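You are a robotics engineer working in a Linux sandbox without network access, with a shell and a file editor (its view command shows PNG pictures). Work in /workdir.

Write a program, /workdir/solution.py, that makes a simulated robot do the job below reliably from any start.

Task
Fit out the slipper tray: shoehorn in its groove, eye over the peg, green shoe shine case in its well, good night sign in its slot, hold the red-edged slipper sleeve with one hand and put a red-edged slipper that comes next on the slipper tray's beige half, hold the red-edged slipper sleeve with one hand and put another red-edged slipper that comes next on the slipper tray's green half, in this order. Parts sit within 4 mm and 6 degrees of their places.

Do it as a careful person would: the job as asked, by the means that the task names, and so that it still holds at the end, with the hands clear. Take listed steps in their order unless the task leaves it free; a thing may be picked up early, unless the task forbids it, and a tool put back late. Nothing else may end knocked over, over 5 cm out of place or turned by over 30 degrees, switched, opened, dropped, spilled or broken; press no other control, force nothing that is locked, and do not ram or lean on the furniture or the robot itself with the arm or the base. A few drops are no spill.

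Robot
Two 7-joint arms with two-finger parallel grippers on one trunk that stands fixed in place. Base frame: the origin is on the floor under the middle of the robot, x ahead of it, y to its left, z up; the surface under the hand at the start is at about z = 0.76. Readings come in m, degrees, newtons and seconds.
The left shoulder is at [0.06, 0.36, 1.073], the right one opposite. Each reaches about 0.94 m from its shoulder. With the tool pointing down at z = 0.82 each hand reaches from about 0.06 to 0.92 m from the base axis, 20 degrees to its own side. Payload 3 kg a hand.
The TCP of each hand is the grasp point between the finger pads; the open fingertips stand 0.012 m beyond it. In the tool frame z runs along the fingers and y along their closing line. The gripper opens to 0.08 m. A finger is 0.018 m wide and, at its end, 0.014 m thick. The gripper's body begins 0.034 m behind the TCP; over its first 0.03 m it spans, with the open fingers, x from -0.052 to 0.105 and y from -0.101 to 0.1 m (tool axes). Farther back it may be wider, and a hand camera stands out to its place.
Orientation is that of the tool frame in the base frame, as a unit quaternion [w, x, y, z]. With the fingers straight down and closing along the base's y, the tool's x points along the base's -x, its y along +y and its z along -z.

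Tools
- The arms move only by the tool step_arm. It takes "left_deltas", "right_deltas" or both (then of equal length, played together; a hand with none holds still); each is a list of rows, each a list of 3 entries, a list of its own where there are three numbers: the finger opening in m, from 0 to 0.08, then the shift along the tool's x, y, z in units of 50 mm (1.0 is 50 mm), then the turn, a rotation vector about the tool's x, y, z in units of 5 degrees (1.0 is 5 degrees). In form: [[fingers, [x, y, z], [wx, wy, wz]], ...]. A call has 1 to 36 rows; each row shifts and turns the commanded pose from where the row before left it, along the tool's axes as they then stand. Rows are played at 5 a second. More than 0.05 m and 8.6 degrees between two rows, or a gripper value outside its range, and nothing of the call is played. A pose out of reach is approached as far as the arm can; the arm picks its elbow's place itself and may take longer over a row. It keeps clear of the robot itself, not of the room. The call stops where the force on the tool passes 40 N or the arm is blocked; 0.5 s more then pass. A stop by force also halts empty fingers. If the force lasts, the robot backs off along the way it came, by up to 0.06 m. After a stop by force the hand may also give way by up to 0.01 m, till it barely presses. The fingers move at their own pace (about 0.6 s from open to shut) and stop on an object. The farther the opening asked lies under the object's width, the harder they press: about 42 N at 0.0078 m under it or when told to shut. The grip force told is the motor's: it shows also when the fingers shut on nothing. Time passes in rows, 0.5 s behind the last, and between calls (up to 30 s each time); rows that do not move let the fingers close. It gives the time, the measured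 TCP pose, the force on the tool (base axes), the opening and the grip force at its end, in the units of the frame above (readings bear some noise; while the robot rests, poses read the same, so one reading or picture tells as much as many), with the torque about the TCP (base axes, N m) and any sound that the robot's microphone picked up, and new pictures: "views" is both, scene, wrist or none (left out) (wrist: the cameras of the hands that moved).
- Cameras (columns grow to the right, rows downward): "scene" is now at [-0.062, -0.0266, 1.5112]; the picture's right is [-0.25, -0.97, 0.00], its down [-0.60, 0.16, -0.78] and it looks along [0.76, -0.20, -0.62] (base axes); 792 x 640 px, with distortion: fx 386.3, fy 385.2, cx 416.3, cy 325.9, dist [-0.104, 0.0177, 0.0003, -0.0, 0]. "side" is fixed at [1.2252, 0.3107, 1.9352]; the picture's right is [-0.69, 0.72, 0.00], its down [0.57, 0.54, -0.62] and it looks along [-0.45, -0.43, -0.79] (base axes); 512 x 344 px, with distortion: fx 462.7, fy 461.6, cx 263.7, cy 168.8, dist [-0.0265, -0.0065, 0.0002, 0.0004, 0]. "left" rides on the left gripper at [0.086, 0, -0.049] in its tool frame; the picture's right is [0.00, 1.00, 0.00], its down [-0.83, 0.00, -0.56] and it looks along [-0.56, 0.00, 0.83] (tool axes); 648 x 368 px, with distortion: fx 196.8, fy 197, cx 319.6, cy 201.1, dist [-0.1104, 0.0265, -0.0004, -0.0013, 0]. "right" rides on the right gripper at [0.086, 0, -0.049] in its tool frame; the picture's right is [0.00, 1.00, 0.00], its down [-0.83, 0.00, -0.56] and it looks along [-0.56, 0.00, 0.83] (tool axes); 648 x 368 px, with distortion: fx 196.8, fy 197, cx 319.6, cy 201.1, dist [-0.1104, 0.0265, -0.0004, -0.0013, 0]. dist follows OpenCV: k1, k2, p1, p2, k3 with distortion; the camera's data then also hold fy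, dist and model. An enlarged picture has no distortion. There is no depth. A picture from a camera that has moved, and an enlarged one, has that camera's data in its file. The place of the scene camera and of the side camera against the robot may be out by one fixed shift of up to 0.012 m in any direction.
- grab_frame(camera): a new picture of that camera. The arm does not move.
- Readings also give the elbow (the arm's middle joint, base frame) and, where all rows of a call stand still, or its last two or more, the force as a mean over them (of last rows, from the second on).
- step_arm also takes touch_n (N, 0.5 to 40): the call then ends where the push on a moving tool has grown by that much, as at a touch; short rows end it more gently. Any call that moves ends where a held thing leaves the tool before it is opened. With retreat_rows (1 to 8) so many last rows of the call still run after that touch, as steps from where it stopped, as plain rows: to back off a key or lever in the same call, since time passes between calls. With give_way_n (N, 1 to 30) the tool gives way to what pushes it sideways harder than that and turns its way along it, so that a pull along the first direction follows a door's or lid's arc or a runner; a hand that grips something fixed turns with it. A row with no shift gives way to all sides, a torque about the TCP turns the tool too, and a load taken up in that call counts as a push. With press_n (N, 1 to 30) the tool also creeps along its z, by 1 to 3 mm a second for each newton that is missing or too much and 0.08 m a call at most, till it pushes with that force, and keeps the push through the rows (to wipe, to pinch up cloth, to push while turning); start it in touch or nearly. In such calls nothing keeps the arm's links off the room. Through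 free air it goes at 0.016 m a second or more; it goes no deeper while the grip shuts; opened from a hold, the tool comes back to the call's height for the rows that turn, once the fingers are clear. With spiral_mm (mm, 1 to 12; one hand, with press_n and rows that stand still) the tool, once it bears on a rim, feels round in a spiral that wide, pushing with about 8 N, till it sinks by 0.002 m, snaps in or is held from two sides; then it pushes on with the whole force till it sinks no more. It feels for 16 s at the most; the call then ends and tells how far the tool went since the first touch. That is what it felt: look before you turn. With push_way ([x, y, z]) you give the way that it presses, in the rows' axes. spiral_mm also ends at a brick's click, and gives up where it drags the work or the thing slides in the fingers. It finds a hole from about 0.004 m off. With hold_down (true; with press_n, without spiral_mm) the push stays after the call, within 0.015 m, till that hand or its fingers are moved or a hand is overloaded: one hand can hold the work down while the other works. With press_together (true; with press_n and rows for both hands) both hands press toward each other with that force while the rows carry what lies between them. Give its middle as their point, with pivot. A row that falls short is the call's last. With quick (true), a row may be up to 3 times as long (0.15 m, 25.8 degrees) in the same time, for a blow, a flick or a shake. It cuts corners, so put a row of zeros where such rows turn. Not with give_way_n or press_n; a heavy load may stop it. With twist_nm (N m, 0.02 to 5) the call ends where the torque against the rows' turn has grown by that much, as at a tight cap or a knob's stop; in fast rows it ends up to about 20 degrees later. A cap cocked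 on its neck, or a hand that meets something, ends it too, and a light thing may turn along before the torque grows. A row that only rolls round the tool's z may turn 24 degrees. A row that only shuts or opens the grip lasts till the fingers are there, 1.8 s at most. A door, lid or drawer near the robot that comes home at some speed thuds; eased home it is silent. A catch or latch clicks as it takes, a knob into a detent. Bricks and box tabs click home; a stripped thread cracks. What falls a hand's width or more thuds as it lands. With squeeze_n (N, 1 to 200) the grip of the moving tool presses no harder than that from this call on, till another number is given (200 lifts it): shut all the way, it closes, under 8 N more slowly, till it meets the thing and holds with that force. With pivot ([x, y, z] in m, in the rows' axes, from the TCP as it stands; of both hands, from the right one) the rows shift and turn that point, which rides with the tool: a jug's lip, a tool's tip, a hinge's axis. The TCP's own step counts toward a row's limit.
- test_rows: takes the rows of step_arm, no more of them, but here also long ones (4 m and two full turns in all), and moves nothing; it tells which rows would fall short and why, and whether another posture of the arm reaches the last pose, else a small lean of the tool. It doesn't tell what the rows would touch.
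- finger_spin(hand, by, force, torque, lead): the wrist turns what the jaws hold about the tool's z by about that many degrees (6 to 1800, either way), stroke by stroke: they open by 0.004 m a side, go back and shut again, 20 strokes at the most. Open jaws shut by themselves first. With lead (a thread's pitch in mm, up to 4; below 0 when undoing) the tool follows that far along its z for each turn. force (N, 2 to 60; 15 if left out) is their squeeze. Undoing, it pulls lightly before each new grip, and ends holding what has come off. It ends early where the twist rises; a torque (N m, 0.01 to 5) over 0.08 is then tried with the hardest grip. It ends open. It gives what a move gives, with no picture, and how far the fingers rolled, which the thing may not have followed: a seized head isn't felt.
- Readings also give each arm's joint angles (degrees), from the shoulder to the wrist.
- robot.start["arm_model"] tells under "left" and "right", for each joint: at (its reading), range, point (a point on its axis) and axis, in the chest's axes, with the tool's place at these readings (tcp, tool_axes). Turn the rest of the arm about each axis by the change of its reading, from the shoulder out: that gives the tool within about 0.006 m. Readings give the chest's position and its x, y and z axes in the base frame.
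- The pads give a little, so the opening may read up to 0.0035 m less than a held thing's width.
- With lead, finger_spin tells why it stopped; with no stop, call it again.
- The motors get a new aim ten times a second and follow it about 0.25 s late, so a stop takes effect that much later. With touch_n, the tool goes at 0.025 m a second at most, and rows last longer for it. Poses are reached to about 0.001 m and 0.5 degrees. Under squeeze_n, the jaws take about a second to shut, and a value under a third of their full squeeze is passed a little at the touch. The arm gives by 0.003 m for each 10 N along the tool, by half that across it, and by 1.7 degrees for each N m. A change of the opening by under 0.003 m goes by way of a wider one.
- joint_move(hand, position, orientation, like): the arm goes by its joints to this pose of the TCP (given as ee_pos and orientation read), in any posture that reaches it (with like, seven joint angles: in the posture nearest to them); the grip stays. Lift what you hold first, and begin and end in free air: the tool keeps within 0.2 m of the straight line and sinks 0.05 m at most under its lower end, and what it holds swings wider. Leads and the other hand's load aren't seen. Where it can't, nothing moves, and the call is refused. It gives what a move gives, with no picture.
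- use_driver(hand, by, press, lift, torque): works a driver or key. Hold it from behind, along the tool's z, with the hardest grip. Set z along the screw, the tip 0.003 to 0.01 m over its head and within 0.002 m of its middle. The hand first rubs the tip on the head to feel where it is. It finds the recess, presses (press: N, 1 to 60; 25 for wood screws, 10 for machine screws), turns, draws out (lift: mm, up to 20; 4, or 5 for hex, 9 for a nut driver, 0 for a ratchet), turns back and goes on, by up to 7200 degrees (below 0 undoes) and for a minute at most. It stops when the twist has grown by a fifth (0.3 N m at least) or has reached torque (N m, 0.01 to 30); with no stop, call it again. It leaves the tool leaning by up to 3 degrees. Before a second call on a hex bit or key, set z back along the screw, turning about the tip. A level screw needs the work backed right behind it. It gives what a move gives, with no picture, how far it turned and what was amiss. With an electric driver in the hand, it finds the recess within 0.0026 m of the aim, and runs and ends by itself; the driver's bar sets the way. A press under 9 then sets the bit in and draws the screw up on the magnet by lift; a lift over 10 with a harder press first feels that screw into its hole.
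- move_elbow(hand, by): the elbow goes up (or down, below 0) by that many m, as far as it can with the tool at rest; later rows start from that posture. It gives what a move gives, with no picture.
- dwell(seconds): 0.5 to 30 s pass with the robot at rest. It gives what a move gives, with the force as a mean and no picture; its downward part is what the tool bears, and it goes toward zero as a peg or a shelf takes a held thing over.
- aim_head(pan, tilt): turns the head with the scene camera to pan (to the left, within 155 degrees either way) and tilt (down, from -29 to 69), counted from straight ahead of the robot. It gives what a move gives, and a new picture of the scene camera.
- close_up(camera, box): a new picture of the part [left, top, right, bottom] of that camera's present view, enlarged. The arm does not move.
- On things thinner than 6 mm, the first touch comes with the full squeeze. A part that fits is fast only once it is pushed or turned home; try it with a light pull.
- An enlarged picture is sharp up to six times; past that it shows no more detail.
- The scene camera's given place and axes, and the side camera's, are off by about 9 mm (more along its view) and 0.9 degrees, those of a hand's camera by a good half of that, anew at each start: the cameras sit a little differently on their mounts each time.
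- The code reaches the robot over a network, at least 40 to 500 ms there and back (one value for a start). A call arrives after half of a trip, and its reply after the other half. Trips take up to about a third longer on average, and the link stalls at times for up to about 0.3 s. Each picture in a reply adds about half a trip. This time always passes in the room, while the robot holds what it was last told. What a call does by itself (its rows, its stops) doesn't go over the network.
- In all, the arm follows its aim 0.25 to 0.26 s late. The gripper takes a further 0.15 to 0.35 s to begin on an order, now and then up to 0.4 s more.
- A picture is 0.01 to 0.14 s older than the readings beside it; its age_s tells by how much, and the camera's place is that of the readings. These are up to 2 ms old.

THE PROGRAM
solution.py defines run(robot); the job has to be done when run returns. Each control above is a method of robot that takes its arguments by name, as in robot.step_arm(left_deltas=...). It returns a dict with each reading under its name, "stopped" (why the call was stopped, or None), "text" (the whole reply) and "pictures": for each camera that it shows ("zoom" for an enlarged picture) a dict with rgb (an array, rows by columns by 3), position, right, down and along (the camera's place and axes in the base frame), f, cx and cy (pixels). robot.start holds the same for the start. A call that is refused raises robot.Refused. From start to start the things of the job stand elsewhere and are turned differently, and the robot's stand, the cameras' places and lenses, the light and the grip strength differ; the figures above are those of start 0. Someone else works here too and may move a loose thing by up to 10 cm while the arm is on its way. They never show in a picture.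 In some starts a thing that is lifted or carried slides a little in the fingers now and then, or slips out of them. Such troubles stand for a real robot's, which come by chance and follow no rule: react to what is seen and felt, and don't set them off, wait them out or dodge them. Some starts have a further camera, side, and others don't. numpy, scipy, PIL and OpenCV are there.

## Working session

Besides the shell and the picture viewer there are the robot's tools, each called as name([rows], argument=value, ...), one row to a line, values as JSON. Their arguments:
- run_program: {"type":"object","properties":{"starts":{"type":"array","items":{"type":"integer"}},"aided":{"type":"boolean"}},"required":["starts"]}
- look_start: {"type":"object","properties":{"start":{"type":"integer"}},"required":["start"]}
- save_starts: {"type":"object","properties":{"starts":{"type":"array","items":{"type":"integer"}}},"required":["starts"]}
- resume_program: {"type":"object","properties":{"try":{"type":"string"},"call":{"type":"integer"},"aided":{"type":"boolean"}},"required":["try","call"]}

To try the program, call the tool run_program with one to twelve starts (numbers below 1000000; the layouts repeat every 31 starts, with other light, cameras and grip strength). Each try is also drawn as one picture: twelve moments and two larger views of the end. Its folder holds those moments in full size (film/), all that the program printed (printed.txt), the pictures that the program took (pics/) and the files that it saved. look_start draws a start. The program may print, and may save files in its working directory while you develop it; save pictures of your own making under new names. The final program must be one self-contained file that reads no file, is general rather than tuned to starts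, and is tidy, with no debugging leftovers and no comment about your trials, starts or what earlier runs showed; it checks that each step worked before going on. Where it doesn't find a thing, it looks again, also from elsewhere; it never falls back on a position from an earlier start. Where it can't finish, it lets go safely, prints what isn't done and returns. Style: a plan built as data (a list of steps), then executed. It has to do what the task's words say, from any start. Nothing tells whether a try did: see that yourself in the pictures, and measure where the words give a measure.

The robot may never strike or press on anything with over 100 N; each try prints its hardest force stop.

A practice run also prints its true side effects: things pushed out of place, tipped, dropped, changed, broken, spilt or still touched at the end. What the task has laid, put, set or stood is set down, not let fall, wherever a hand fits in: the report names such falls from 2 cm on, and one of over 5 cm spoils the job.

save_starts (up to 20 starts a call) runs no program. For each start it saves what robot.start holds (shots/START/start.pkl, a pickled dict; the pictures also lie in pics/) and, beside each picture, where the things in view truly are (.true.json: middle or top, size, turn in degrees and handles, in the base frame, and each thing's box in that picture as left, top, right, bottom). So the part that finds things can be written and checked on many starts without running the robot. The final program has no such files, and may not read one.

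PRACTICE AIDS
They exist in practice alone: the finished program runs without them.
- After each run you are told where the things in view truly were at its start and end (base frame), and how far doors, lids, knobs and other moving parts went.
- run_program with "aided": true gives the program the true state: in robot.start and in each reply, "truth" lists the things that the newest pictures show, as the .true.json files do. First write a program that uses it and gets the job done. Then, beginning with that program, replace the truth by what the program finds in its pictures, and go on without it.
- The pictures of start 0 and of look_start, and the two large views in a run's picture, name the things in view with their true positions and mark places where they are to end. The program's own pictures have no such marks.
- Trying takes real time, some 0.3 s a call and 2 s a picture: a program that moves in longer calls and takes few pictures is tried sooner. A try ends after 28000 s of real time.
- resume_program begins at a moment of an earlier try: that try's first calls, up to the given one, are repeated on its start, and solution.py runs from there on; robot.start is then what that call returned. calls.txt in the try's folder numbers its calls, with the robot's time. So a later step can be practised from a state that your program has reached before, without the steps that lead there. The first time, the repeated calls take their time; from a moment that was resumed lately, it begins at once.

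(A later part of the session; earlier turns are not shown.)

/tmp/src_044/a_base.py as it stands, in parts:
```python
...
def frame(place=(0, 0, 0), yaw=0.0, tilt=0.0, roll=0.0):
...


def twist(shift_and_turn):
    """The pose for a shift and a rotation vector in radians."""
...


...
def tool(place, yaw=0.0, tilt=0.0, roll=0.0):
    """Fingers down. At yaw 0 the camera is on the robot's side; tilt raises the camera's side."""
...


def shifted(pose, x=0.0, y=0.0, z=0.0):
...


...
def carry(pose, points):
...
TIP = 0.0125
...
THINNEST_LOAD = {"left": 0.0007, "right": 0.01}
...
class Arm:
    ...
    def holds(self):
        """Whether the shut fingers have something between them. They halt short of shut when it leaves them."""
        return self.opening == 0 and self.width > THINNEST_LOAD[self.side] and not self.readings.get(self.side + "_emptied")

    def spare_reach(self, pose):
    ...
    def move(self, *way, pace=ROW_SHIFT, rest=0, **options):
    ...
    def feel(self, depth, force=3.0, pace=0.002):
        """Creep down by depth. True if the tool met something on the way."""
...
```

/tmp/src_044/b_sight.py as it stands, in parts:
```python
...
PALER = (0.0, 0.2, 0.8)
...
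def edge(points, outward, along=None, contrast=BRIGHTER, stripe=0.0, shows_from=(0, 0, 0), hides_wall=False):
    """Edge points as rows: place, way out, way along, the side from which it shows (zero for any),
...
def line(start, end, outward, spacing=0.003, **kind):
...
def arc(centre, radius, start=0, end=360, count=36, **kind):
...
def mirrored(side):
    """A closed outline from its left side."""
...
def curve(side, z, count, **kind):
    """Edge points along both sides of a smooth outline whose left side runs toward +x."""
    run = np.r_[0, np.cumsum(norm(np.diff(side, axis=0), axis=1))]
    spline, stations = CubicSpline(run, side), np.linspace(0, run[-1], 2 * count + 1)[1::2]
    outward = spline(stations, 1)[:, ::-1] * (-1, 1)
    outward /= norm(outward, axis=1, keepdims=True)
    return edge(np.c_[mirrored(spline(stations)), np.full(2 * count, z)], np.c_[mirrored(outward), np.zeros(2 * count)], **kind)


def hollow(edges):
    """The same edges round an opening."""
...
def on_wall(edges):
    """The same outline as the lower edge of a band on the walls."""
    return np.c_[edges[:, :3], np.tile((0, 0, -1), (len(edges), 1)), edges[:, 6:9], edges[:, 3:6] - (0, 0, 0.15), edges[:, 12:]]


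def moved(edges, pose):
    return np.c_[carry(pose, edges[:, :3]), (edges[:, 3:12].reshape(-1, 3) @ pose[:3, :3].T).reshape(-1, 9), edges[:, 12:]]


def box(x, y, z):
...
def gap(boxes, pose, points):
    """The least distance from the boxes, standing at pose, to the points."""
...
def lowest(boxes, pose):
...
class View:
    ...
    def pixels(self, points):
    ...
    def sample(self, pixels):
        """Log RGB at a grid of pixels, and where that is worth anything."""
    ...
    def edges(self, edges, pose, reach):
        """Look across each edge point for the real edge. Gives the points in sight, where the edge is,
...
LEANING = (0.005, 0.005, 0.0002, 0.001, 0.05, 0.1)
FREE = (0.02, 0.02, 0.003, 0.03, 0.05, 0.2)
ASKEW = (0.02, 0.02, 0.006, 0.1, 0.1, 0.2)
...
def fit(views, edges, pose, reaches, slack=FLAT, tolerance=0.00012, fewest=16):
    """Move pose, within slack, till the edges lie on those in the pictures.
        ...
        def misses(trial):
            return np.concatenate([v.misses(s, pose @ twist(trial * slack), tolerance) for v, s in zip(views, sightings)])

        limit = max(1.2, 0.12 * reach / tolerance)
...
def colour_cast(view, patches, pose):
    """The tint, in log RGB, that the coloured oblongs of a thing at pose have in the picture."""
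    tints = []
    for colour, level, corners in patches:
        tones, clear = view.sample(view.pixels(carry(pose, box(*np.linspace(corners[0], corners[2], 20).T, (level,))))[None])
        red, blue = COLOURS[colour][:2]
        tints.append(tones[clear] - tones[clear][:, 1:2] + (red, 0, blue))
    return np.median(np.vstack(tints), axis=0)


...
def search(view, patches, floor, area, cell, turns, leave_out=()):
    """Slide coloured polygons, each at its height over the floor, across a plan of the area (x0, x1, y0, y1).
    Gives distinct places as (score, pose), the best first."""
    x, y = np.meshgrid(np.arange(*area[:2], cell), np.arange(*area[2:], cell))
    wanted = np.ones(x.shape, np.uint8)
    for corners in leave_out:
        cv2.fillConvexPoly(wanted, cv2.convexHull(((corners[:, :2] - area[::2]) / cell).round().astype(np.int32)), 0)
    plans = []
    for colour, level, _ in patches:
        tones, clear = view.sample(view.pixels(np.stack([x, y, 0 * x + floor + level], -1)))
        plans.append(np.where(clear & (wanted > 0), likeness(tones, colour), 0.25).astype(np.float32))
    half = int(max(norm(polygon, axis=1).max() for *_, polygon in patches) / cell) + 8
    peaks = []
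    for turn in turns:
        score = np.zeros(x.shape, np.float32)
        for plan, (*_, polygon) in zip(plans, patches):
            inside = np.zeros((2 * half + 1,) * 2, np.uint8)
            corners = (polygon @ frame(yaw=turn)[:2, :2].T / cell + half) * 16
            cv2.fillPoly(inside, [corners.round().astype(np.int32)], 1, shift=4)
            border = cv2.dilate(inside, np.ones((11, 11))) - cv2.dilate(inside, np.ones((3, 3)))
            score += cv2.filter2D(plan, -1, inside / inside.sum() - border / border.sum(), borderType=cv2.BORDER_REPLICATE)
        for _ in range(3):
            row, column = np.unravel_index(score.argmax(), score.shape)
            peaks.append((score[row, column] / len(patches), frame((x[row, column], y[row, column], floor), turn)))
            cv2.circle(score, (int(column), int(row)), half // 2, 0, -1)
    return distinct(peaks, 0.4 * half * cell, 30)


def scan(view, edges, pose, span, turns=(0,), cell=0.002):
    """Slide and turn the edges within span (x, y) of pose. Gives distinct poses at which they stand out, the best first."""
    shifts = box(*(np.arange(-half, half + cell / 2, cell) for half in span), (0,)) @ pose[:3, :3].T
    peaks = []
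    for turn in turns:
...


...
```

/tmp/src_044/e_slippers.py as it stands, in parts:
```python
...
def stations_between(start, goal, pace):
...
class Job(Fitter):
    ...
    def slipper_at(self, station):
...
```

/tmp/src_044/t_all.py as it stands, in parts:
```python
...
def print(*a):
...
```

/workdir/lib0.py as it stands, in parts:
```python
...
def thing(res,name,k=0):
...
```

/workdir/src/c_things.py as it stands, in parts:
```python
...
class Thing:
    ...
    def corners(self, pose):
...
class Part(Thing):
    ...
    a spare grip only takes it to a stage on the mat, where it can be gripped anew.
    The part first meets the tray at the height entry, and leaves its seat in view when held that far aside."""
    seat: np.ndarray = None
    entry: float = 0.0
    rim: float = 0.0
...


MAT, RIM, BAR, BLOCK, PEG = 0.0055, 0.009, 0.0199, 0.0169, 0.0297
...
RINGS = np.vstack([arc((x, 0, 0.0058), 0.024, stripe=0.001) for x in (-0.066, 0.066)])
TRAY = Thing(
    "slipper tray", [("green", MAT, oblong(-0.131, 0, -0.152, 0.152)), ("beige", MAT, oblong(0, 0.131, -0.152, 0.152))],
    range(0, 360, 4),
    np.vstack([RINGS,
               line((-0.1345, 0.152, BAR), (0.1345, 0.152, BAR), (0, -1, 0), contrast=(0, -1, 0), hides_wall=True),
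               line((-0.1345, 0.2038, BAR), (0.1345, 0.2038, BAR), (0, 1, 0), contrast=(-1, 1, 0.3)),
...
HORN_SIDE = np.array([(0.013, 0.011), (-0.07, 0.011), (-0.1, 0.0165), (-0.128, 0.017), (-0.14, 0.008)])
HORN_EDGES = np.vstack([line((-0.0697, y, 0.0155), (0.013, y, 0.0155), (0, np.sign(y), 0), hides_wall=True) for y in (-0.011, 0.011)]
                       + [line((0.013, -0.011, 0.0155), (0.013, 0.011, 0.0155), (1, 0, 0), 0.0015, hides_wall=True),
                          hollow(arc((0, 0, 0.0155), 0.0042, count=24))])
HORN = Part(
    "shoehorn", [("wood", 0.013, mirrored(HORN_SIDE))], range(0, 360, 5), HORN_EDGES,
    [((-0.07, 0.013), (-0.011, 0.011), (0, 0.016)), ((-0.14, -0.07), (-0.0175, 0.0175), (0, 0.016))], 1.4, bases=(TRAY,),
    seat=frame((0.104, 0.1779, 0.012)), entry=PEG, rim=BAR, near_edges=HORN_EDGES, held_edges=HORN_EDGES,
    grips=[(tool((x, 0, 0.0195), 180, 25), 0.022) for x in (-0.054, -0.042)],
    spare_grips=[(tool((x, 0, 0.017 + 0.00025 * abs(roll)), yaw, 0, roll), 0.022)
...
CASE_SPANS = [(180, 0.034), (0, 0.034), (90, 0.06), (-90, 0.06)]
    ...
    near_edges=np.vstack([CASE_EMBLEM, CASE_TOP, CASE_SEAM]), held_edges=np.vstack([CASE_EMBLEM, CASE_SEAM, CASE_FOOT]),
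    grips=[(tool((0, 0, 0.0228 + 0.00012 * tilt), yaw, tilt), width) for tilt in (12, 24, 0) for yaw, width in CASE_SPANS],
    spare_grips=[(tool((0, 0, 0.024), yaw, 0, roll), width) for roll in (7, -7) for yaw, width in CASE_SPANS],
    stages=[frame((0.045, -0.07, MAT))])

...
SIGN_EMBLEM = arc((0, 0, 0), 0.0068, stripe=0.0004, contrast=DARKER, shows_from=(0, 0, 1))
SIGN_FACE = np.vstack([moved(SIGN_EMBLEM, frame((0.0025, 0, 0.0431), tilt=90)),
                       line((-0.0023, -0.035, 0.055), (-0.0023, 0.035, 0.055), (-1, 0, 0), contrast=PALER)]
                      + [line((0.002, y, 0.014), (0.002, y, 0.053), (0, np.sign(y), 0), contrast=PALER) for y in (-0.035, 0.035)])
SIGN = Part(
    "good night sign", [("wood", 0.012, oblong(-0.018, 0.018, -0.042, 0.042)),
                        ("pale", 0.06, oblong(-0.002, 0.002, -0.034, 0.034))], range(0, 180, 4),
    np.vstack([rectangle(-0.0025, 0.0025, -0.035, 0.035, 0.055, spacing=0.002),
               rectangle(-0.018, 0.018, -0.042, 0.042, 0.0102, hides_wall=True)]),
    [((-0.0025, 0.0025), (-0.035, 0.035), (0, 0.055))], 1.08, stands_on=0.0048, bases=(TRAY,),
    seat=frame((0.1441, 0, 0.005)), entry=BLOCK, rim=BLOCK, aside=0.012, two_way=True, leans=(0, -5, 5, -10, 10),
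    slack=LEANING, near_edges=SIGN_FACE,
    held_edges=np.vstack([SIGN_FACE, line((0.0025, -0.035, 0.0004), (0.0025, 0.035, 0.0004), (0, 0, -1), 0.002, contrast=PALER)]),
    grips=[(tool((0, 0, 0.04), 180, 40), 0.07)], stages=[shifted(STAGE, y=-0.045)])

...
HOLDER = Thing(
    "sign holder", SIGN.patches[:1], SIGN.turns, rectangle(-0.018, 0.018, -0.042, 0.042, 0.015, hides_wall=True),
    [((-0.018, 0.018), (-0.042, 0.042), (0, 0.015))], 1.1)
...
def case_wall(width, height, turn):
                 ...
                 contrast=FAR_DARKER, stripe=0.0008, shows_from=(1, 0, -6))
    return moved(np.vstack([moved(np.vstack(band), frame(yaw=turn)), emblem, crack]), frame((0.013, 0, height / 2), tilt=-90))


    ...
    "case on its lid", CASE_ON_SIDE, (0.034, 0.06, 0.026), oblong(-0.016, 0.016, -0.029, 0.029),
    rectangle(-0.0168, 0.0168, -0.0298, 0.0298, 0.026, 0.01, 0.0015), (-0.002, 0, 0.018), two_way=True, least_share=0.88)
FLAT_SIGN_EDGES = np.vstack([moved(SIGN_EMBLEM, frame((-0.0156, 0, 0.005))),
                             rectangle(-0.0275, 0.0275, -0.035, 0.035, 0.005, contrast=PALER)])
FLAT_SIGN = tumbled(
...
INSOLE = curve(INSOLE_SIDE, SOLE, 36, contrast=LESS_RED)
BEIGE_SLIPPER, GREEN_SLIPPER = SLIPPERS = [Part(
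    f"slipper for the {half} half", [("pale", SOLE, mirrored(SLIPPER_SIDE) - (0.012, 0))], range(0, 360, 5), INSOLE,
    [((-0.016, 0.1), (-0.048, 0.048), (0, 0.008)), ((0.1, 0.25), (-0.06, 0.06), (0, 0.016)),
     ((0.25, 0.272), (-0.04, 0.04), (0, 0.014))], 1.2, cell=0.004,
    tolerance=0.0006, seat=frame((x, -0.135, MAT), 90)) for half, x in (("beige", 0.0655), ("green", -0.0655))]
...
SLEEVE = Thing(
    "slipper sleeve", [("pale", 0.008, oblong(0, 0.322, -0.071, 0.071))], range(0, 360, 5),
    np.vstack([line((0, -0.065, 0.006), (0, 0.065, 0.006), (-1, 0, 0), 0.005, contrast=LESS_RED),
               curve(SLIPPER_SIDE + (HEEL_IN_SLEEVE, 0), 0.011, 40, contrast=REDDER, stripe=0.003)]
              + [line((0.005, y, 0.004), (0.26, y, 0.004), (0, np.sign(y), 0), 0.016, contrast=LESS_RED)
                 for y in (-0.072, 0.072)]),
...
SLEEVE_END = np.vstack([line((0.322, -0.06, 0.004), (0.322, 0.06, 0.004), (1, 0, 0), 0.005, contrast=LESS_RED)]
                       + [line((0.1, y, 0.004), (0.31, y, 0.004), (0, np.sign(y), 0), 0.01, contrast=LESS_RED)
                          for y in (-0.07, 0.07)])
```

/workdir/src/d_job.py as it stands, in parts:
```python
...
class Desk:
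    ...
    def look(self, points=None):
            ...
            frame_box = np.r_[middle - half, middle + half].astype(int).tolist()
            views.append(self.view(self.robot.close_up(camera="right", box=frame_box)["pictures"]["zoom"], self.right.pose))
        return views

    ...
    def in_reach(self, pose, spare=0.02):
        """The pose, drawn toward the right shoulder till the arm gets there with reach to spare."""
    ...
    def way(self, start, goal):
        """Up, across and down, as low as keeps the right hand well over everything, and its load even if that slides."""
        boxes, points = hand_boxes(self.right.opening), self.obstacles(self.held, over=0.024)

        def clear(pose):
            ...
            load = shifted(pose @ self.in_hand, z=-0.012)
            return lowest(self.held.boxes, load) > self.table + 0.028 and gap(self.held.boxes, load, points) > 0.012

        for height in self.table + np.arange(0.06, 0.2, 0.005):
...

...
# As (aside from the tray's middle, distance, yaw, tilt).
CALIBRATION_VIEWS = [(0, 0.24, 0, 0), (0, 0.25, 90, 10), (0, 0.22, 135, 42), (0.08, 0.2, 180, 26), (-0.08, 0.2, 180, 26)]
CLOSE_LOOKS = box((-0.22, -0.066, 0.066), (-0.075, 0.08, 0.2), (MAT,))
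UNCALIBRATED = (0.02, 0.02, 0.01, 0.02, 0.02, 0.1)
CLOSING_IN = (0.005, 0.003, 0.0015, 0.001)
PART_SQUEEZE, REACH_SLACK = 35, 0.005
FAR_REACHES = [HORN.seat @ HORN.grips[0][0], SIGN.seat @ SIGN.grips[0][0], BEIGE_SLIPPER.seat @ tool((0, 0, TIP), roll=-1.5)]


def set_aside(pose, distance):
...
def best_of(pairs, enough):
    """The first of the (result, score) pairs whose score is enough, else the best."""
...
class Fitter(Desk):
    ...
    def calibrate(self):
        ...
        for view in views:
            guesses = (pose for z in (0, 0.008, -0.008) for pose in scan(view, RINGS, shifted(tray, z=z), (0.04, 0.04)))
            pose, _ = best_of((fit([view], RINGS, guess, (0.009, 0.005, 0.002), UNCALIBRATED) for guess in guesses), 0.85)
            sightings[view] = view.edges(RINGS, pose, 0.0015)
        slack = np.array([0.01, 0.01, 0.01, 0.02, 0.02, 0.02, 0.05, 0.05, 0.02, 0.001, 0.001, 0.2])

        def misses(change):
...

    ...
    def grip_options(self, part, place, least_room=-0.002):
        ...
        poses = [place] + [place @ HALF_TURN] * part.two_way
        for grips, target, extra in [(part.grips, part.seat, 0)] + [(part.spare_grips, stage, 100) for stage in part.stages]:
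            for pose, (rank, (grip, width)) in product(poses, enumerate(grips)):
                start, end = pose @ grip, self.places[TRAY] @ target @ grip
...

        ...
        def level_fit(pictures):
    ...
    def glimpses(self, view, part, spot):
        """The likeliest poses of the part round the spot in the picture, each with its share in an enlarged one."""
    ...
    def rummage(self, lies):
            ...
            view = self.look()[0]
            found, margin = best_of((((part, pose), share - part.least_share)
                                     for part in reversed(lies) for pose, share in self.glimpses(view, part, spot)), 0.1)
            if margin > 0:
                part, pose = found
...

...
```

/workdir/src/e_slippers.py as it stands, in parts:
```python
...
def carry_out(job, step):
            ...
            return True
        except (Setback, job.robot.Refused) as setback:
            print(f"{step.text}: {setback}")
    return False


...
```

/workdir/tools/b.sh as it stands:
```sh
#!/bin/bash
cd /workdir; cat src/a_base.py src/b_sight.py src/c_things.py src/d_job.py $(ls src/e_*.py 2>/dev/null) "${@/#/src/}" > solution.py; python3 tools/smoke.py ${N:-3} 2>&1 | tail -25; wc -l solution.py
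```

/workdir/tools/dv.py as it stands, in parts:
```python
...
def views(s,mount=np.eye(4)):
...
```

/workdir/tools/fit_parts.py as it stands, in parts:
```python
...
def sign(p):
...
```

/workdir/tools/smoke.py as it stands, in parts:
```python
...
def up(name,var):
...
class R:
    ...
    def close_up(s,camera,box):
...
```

```bash
cd /workdir && cp -r src /tmp/src_045 && cp solution.py /tmp/before_wrap.py && python3 - <<'E'
import re
def sub(f,a,b):
    p='src/'+f; s=open(p).read()
    assert s.count(a)==1,(f,a,s.count(a))
    open(p,'w').write(s.replace(a,b))
A,B,C,D,E_='a_base.py','b_sight.py','c_things.py','d_job.py','e_slippers.py'
sub(A,'''        return self.opening == 0 and self.width > THINNEST_LOAD[self.side] and not self.readings.get(self.side + "_emptied")
''','''        return (self.opening == 0 and self.width > THINNEST_LOAD[self.side]
                and not self.readings.get(self.side + "_emptied"))
''')
sub(B,'''    return edge(np.c_[mirrored(spline(stations)), np.full(2 * count, z)], np.c_[mirrored(outward), np.zeros(2 * count)], **kind)
''','''    return edge(np.c_[mirrored(spline(stations)), np.full(2 * count, z)],
                np.c_[mirrored(outward), np.zeros(2 * count)], **kind)
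''')
sub(B,'''np.tile((0, 0, -1), (len(edges), 1)), edges[:, 6:9], edges[:, 3:6] - (0, 0, 0.15), edges[:, 12:]]
''','''np.tile((0, 0, -1), (len(edges), 1)), edges[:, 6:9],
                 edges[:, 3:6] - (0, 0, 0.15), edges[:, 12:]]
''')
sub(B,'''    return np.c_[carry(pose, edges[:, :3]), (edges[:, 3:12].reshape(-1, 3) @ pose[:3, :3].T).reshape(-1, 9), edges[:, 12:]]
''','''    ways = edges[:, 3:12].reshape(-1, 3) @ pose[:3, :3].T
    return np.c_[carry(pose, edges[:, :3]), ways.reshape(-1, 9), edges[:, 12:]]
''')
sub(B,'''            return np.concatenate([v.misses(s, pose @ twist(trial * slack), tolerance) for v, s in zip(views, sightings)])
''','''            return np.concatenate([view.misses(seen, pose @ twist(trial * slack), tolerance)
                                   for view, seen in zip(views, sightings)])
''')
sub(B,'''        tones, clear = view.sample(view.pixels(carry(pose, box(*np.linspace(corners[0], corners[2], 20).T, (level,))))[None])
''','''        grid = box(*np.linspace(corners[0], corners[2], 20).T, (level,))
        tones, clear = view.sample(view.pixels(carry(pose, grid))[None])
''')
sub(B,'''            score += cv2.filter2D(plan, -1, inside / inside.sum() - border / border.sum(), borderType=cv2.BORDER_REPLICATE)
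''','''            kernel = inside / inside.sum() - border / border.sum()
            score += cv2.filter2D(plan, -1, kernel, borderType=cv2.BORDER_REPLICATE)
''')
sub(B,'''    """Slide and turn the edges within span (x, y) of pose. Gives distinct poses at which they stand out, the best first."""
''','''    """Slide and turn the edges within span (x, y) of pose.
    Gives distinct poses at which they stand out, the best first."""
''')
sub(C,'''HORN_EDGES = np.vstack([line((-0.0697, y, 0.0155), (0.013, y, 0.0155), (0, np.sign(y), 0), hides_wall=True) for y in (-0.011, 0.011)]
                       + [line((0.013, -0.011, 0.0155), (0.013, 0.011, 0.0155), (1, 0, 0), 0.0015, hides_wall=True),
                          hollow(arc((0, 0, 0.0155), 0.0042, count=24))])
''','''HORN_EDGES = np.vstack(
    [line((-0.0697, y, 0.0155), (0.013, y, 0.0155), (0, np.sign(y), 0), hides_wall=True) for y in (-0.011, 0.011)]
    + [line((0.013, -0.011, 0.0155), (0.013, 0.011, 0.0155), (1, 0, 0), 0.0015, hides_wall=True),
       hollow(arc((0, 0, 0.0155), 0.0042, count=24))])
''')
sub(C,'''(0, 0.016))], 1.4, bases=(TRAY,),
    seat=frame((0.104, 0.1779, 0.012)), entry=PEG, rim=BAR, near_edges=HORN_EDGES, held_edges=HORN_EDGES,
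''','''(0, 0.016))], 1.4,
    bases=(TRAY,), seat=frame((0.104, 0.1779, 0.012)), entry=PEG, rim=BAR, near_edges=HORN_EDGES, held_edges=HORN_EDGES,
''')
sub(C,'''    grips=[(tool((0, 0, 0.0228 + 0.00012 * tilt), yaw, tilt), width) for tilt in (12, 24, 0) for yaw, width in CASE_SPANS],
''','''    grips=[(tool((0, 0, 0.0228 + 0.00012 * tilt), yaw, tilt), width)
           for tilt in (12, 24, 0) for yaw, width in CASE_SPANS],
''')
sub(C,'''SIGN_FACE = np.vstack([moved(SIGN_EMBLEM, frame((0.0025, 0, 0.0431), tilt=90)),
                       line((-0.0023, -0.035, 0.055), (-0.0023, 0.035, 0.055), (-1, 0, 0), contrast=PALER)]
                      + [line((0.002, y, 0.014), (0.002, y, 0.053), (0, np.sign(y), 0), contrast=PALER) for y in (-0.035, 0.035)])
''','''SIGN_FACE = np.vstack(
    [moved(SIGN_EMBLEM, frame((0.0025, 0, 0.0431), tilt=90)),
     line((-0.0023, -0.035, 0.055), (-0.0023, 0.035, 0.055), (-1, 0, 0), contrast=PALER)]
    + [line((0.002, y, 0.014), (0.002, y, 0.053), (0, np.sign(y), 0), contrast=PALER) for y in (-0.035, 0.035)])
SIGN_FOOT = line((0.0025, -0.035, 0.0004), (0.0025, 0.035, 0.0004), (0, 0, -1), 0.002, contrast=PALER)
''')
sub(C,'''    slack=LEANING, near_edges=SIGN_FACE,
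    held_edges=np.vstack([SIGN_FACE, line((0.0025, -0.035, 0.0004), (0.0025, 0.035, 0.0004), (0, 0, -1), 0.002, contrast=PALER)]),
''','''    slack=LEANING, near_edges=SIGN_FACE, held_edges=np.vstack([SIGN_FACE, SIGN_FOOT]),
''')
sub(C,'''    return moved(np.vstack([moved(np.vstack(band), frame(yaw=turn)), emblem, crack]), frame((0.013, 0, height / 2), tilt=-90))
''','''    upright = np.vstack([moved(np.vstack(band), frame(yaw=turn)), emblem, crack])
    return moved(upright, frame((0.013, 0, height / 2), tilt=-90))
''')
sub(C,'''(-0.002, 0, 0.018), two_way=True, least_share=0.88)
''','''(-0.002, 0, 0.018),
    two_way=True, least_share=0.88)
''')
sub(C,'''    The part first meets the tray at the height entry, and leaves its seat in view when held that far aside."""
''','''    The part first meets the tray at the height entry, and leaves its seat in view when held that far aside.
    From close by it is known by least_share of its near_edges, and in the fingers by its held_edges."""
''')
sub(D,'''            views.append(self.view(self.robot.close_up(camera="right", box=frame_box)["pictures"]["zoom"], self.right.pose))
''','''            enlarged = self.robot.close_up(camera="right", box=frame_box)["pictures"]["zoom"]
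            views.append(self.view(enlarged, self.right.pose))
''')
sub(D,'''        """Up, across and down, as low as keeps the right hand well over everything, and its load even if that slides."""
''','''        """Up, across and down, as low as keeps the right hand well over everything, and its load even if it slides."""
''')
sub(D,'''            return lowest(self.held.boxes, load) > self.table + 0.028 and gap(self.held.boxes, load, points) > 0.012
''','''            return lowest(self.held.boxes, load) > self.table + 0.028 and gap(self.held.boxes, load, points) > 0.012
''')
sub(D,'''CALIBRATION_VIEWS = [(0, 0.24, 0, 0), (0, 0.25, 90, 10), (0, 0.22, 135, 42), (0.08, 0.2, 180, 26), (-0.08, 0.2, 180, 26)]
''','''CALIBRATION_VIEWS = [(0, 0.24, 0, 0), (0, 0.25, 90, 10), (0, 0.22, 135, 42),
                     (0.08, 0.2, 180, 26), (-0.08, 0.2, 180, 26)]
''')
sub(D,'''SIGN.seat @ SIGN.grips[0][0], BEIGE_SLIPPER.seat @ tool((0, 0, TIP), roll=-1.5)]
''','''SIGN.seat @ SIGN.grips[0][0],
               BEIGE_SLIPPER.seat @ tool((0, 0, TIP), roll=-1.5)]
''')
sub(D,'''            guesses = (pose for z in (0, 0.008, -0.008) for pose in scan(view, RINGS, shifted(tray, z=z), (0.04, 0.04)))
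            pose, _ = best_of((fit([view], RINGS, guess, (0.009, 0.005, 0.002), UNCALIBRATED) for guess in guesses), 0.85)
''','''            guesses = (pose for z in (0, 0.008, -0.008) for pose in scan(view, RINGS, shifted(tray, z=z), (0.04, 0.04)))
            fits = (fit([view], RINGS, guess, (0.009, 0.005, 0.002), UNCALIBRATED) for guess in guesses)
            pose, _ = best_of(fits, 0.85)
''')
sub(D,'''        for grips, target, extra in [(part.grips, part.seat, 0)] + [(part.spare_grips, stage, 100) for stage in part.stages]:
''','''        uses = [(part.grips, part.seat, 0)] + [(part.spare_grips, stage, 100) for stage in part.stages]
        for grips, target, extra in uses:
''')
E
tools/b.sh >/dev/null; awk 'length>120{print FNR": "$0}' solution.py
```

```text
1017:         then those that take it to a stage. An option is the part's pose, the grip, the width and where the part goes."""
1078:             return best_of((fit(pictures, part.near_edges, top @ inv(part.top), CLOSING_IN, part.slack, part.tolerance, 55)
1086:         pose, share = best_of((fit(views + further, part.near_edges, guess, (0.008, *CLOSING_IN), ASKEW, part.tolerance, 110)
1100:         known = [corners for thing in set(self.places) - {TRAY, HOLDER} for corners in thing.corners(self.places[thing])]
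1102:         guesses = [pose for _, pose in search(view, [patch], self.table + 0.004, area, part.cell, part.turns, known)[:14]]
1123:                                      for part in reversed(lies) for pose, share in self.glimpses(view, part, spot)), 0.1)
1170:         if arm.feel(above, force=5, pace=0.004) and arm.pose[2, 3] > goal[2, 3] + np.clip(part.height / 4, 0.002, 0.006):
1315: # The fingertips' way onto a heel, as (ahead, height): through the open air, or low under the lip of the film and then up.
1351:                 self.places[SLEEVE] = scan(view, SLEEVE_END, self.sleeve_home, (0.12, 0.08), range(-20, 21, 4), cell=0.003)[0]
1357:         """Press the left fingertips on the film and gather a fold. The squeeze only builds up on film if it is asked for."""
1487:         way = [station for leg in zip((self.station(), *stations), stations) for station in stations_between(*leg, 3 * pace)]
1488:         self.right.move(*(self.in_reach(self.slipper_at(station) @ frame(tilt=-station[3] / 2) @ inv(self.in_hand), 0.006)
1552:         self.heel, share = best_of((fit(views, INSOLE, laid @ frame(yaw=turn), (0.008, 0.004, 0.002), FREE, slipper.tolerance)
1596:         """After a setback: note what the right hand has lost, lay down a slipper that it still has, and get it clear."""
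```

```bash
cd /workdir && python3 - <<'E'
def sub(f,a,b):
    p='src/'+f; s=open(p).read()
    assert s.count(a)==1,(f,a,s.count(a))
    open(p,'w').write(s.replace(a,b))
A,B,C,D,E_='a_base.py','b_sight.py','c_things.py','d_job.py','e_slippers.py'
sub(D,'''        then those that take it to a stage. An option is the part's pose, the grip, the width and where the part goes."""
''','''        then those that take it to a stage. An option is the part's pose, the grip, its width and the target."""
''')
sub(D,'''            return best_of((fit(pictures, part.near_edges, top @ inv(part.top), CLOSING_IN, part.slack, part.tolerance, 55)
                            for top in tops), 0.72)
''','''            fits = (fit(pictures, part.near_edges, top @ inv(part.top), CLOSING_IN, part.slack, part.tolerance, 55)
                    for top in tops)
            return best_of(fits, 0.72)
''')
sub(D,'''        pose, share = best_of((fit(views + further, part.near_edges, guess, (0.008, *CLOSING_IN), ASKEW, part.tolerance, 110)
                               for guess in (level_fit(further)[0], first, *guesses(views[0]))), 0.72)
''','''        fits = (fit(views + further, part.near_edges, guess, (0.008, *CLOSING_IN), ASKEW, part.tolerance, 110)
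                for guess in (level_fit(further)[0], first, *guesses(views[0])))
        pose, share = best_of(fits, 0.72)
''')
sub(D,'''        known = [corners for thing in set(self.places) - {TRAY, HOLDER} for corners in thing.corners(self.places[thing])]
''','''        known = [corners for thing, pose in self.places.items() if thing not in (TRAY, HOLDER)
                 for corners in thing.corners(pose)]
''')
sub(D,'''        guesses = [pose for _, pose in search(view, [patch], self.table + 0.004, area, part.cell, part.turns, known)[:14]]
''','''        peaks = search(view, [patch], self.table + 0.004, area, part.cell, part.turns, known)
        guesses = [pose for _, pose in peaks[:14]]
''')
sub(D,'''            found, margin = best_of((((part, pose), share - part.least_share)
                                     for part in reversed(lies) for pose, share in self.glimpses(view, part, spot)), 0.1)
''','''            finds = (((part, pose), share - part.least_share)
                     for part in reversed(lies) for pose, share in self.glimpses(view, part, spot))
            found, margin = best_of(finds, 0.1)
''')
sub(D,'''        if arm.feel(above, force=5, pace=0.004) and arm.pose[2, 3] > goal[2, 3] + np.clip(part.height / 4, 0.002, 0.006):
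''','''        touched = arm.feel(above, force=5, pace=0.004)
        if touched and arm.pose[2, 3] > goal[2, 3] + np.clip(part.height / 4, 0.002, 0.006):
''')
sub(E_,'''# The fingertips' way onto a heel, as (ahead, height): through the open air, or low under the lip of the film and then up.
''','''# The fingertips' way onto a heel, as (ahead, height): through the open air, or low under the film's lip and then up.
''')
sub(E_,'''                self.places[SLEEVE] = scan(view, SLEEVE_END, self.sleeve_home, (0.12, 0.08), range(-20, 21, 4), cell=0.003)[0]
''','''                poses = scan(view, SLEEVE_END, self.sleeve_home, (0.12, 0.08), range(-20, 21, 4), cell=0.003)
                self.places[SLEEVE] = poses[0]
''')
sub(E_,'''        """Press the left fingertips on the film and gather a fold. The squeeze only builds up on film if it is asked for."""
''','''        """Press the left fingertips on the film and gather a fold. If the squeeze does not build up, let go of it."""
''')
sub(E_,'''        way = [station for leg in zip((self.station(), *stations), stations) for station in stations_between(*leg, 3 * pace)]
        self.right.move(*(self.in_reach(self.slipper_at(station) @ frame(tilt=-station[3] / 2) @ inv(self.in_hand), 0.006)
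                          for station in way), pace=pace)
''','''        legs = zip((self.station(), *stations), stations)
        way = [self.slipper_at(station) @ frame(tilt=-station[3] / 2) @ inv(self.in_hand)
               for leg in legs for station in stations_between(*leg, 3 * pace)]
        self.right.move(*(self.in_reach(pose, 0.006) for pose in way), pace=pace)
''')
sub(E_,'''        self.heel, share = best_of((fit(views, INSOLE, laid @ frame(yaw=turn), (0.008, 0.004, 0.002), FREE, slipper.tolerance)
                                    for turn in (0, 6, -6)), 0.75)
''','''        fits = (fit(views, INSOLE, laid @ frame(yaw=turn), (0.008, 0.004, 0.002), FREE, slipper.tolerance)
                for turn in (0, 6, -6))
        self.heel, share = best_of(fits, 0.75)
''')
sub(E_,'''        """After a setback: note what the right hand has lost, lay down a slipper that it still has, and get it clear."""
''','''        """After a setback: note what the right hand has lost, lay down a slipper that it has, and get it clear."""
''')
sub(E_,'''        except (Setback, job.robot.Refused) as setback:
''','''        except (Setback, job.robot.Refused, ValueError) as setback:
''')
E
N=4 tools/b.sh; awk 'length>120{print FNR": "$0}' solution.py; diff <(python3 -c "import ast;print(ast.unparse(ast.parse(open('/tmp/before_wrap.py').read())))") <(python3 -c "import ast;print(ast.unparse(ast.parse(open('solution.py').read())))") | grep -c '^[<>]'; grep -n "print\|open(\|pickle\|truth" solution.py
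```

```text
0 1 ['The slipper tray is fitted out.']
1 1 ['The slipper tray is fitted out.']
2 8 ['The slipper tray is fitted out.']
3 4 ['The slipper tray is fitted out.']
1674 solution.py
70
1662:            print(f"{step.text}: {setback}")
1670:            print("Not done:", "; ".join(rest.text for rest in PLAN[number:]))
1673:        print("The slipper tray is fitted out.")
```

```bash
cd /workdir && cp -r src /tmp/src_046 && cp solution.py /tmp/solution_046.py && md5sum solution.py && ls -d /workdir/*/ | head -20
```

```text
501ee55e250ae58d5e9ba3a3f45beff6  solution.py
/workdir/data/
/workdir/pics/
/workdir/runs/
/workdir/shots/
/workdir/src/
/workdir/start0/
/workdir/tools/
/workdir/view/
```

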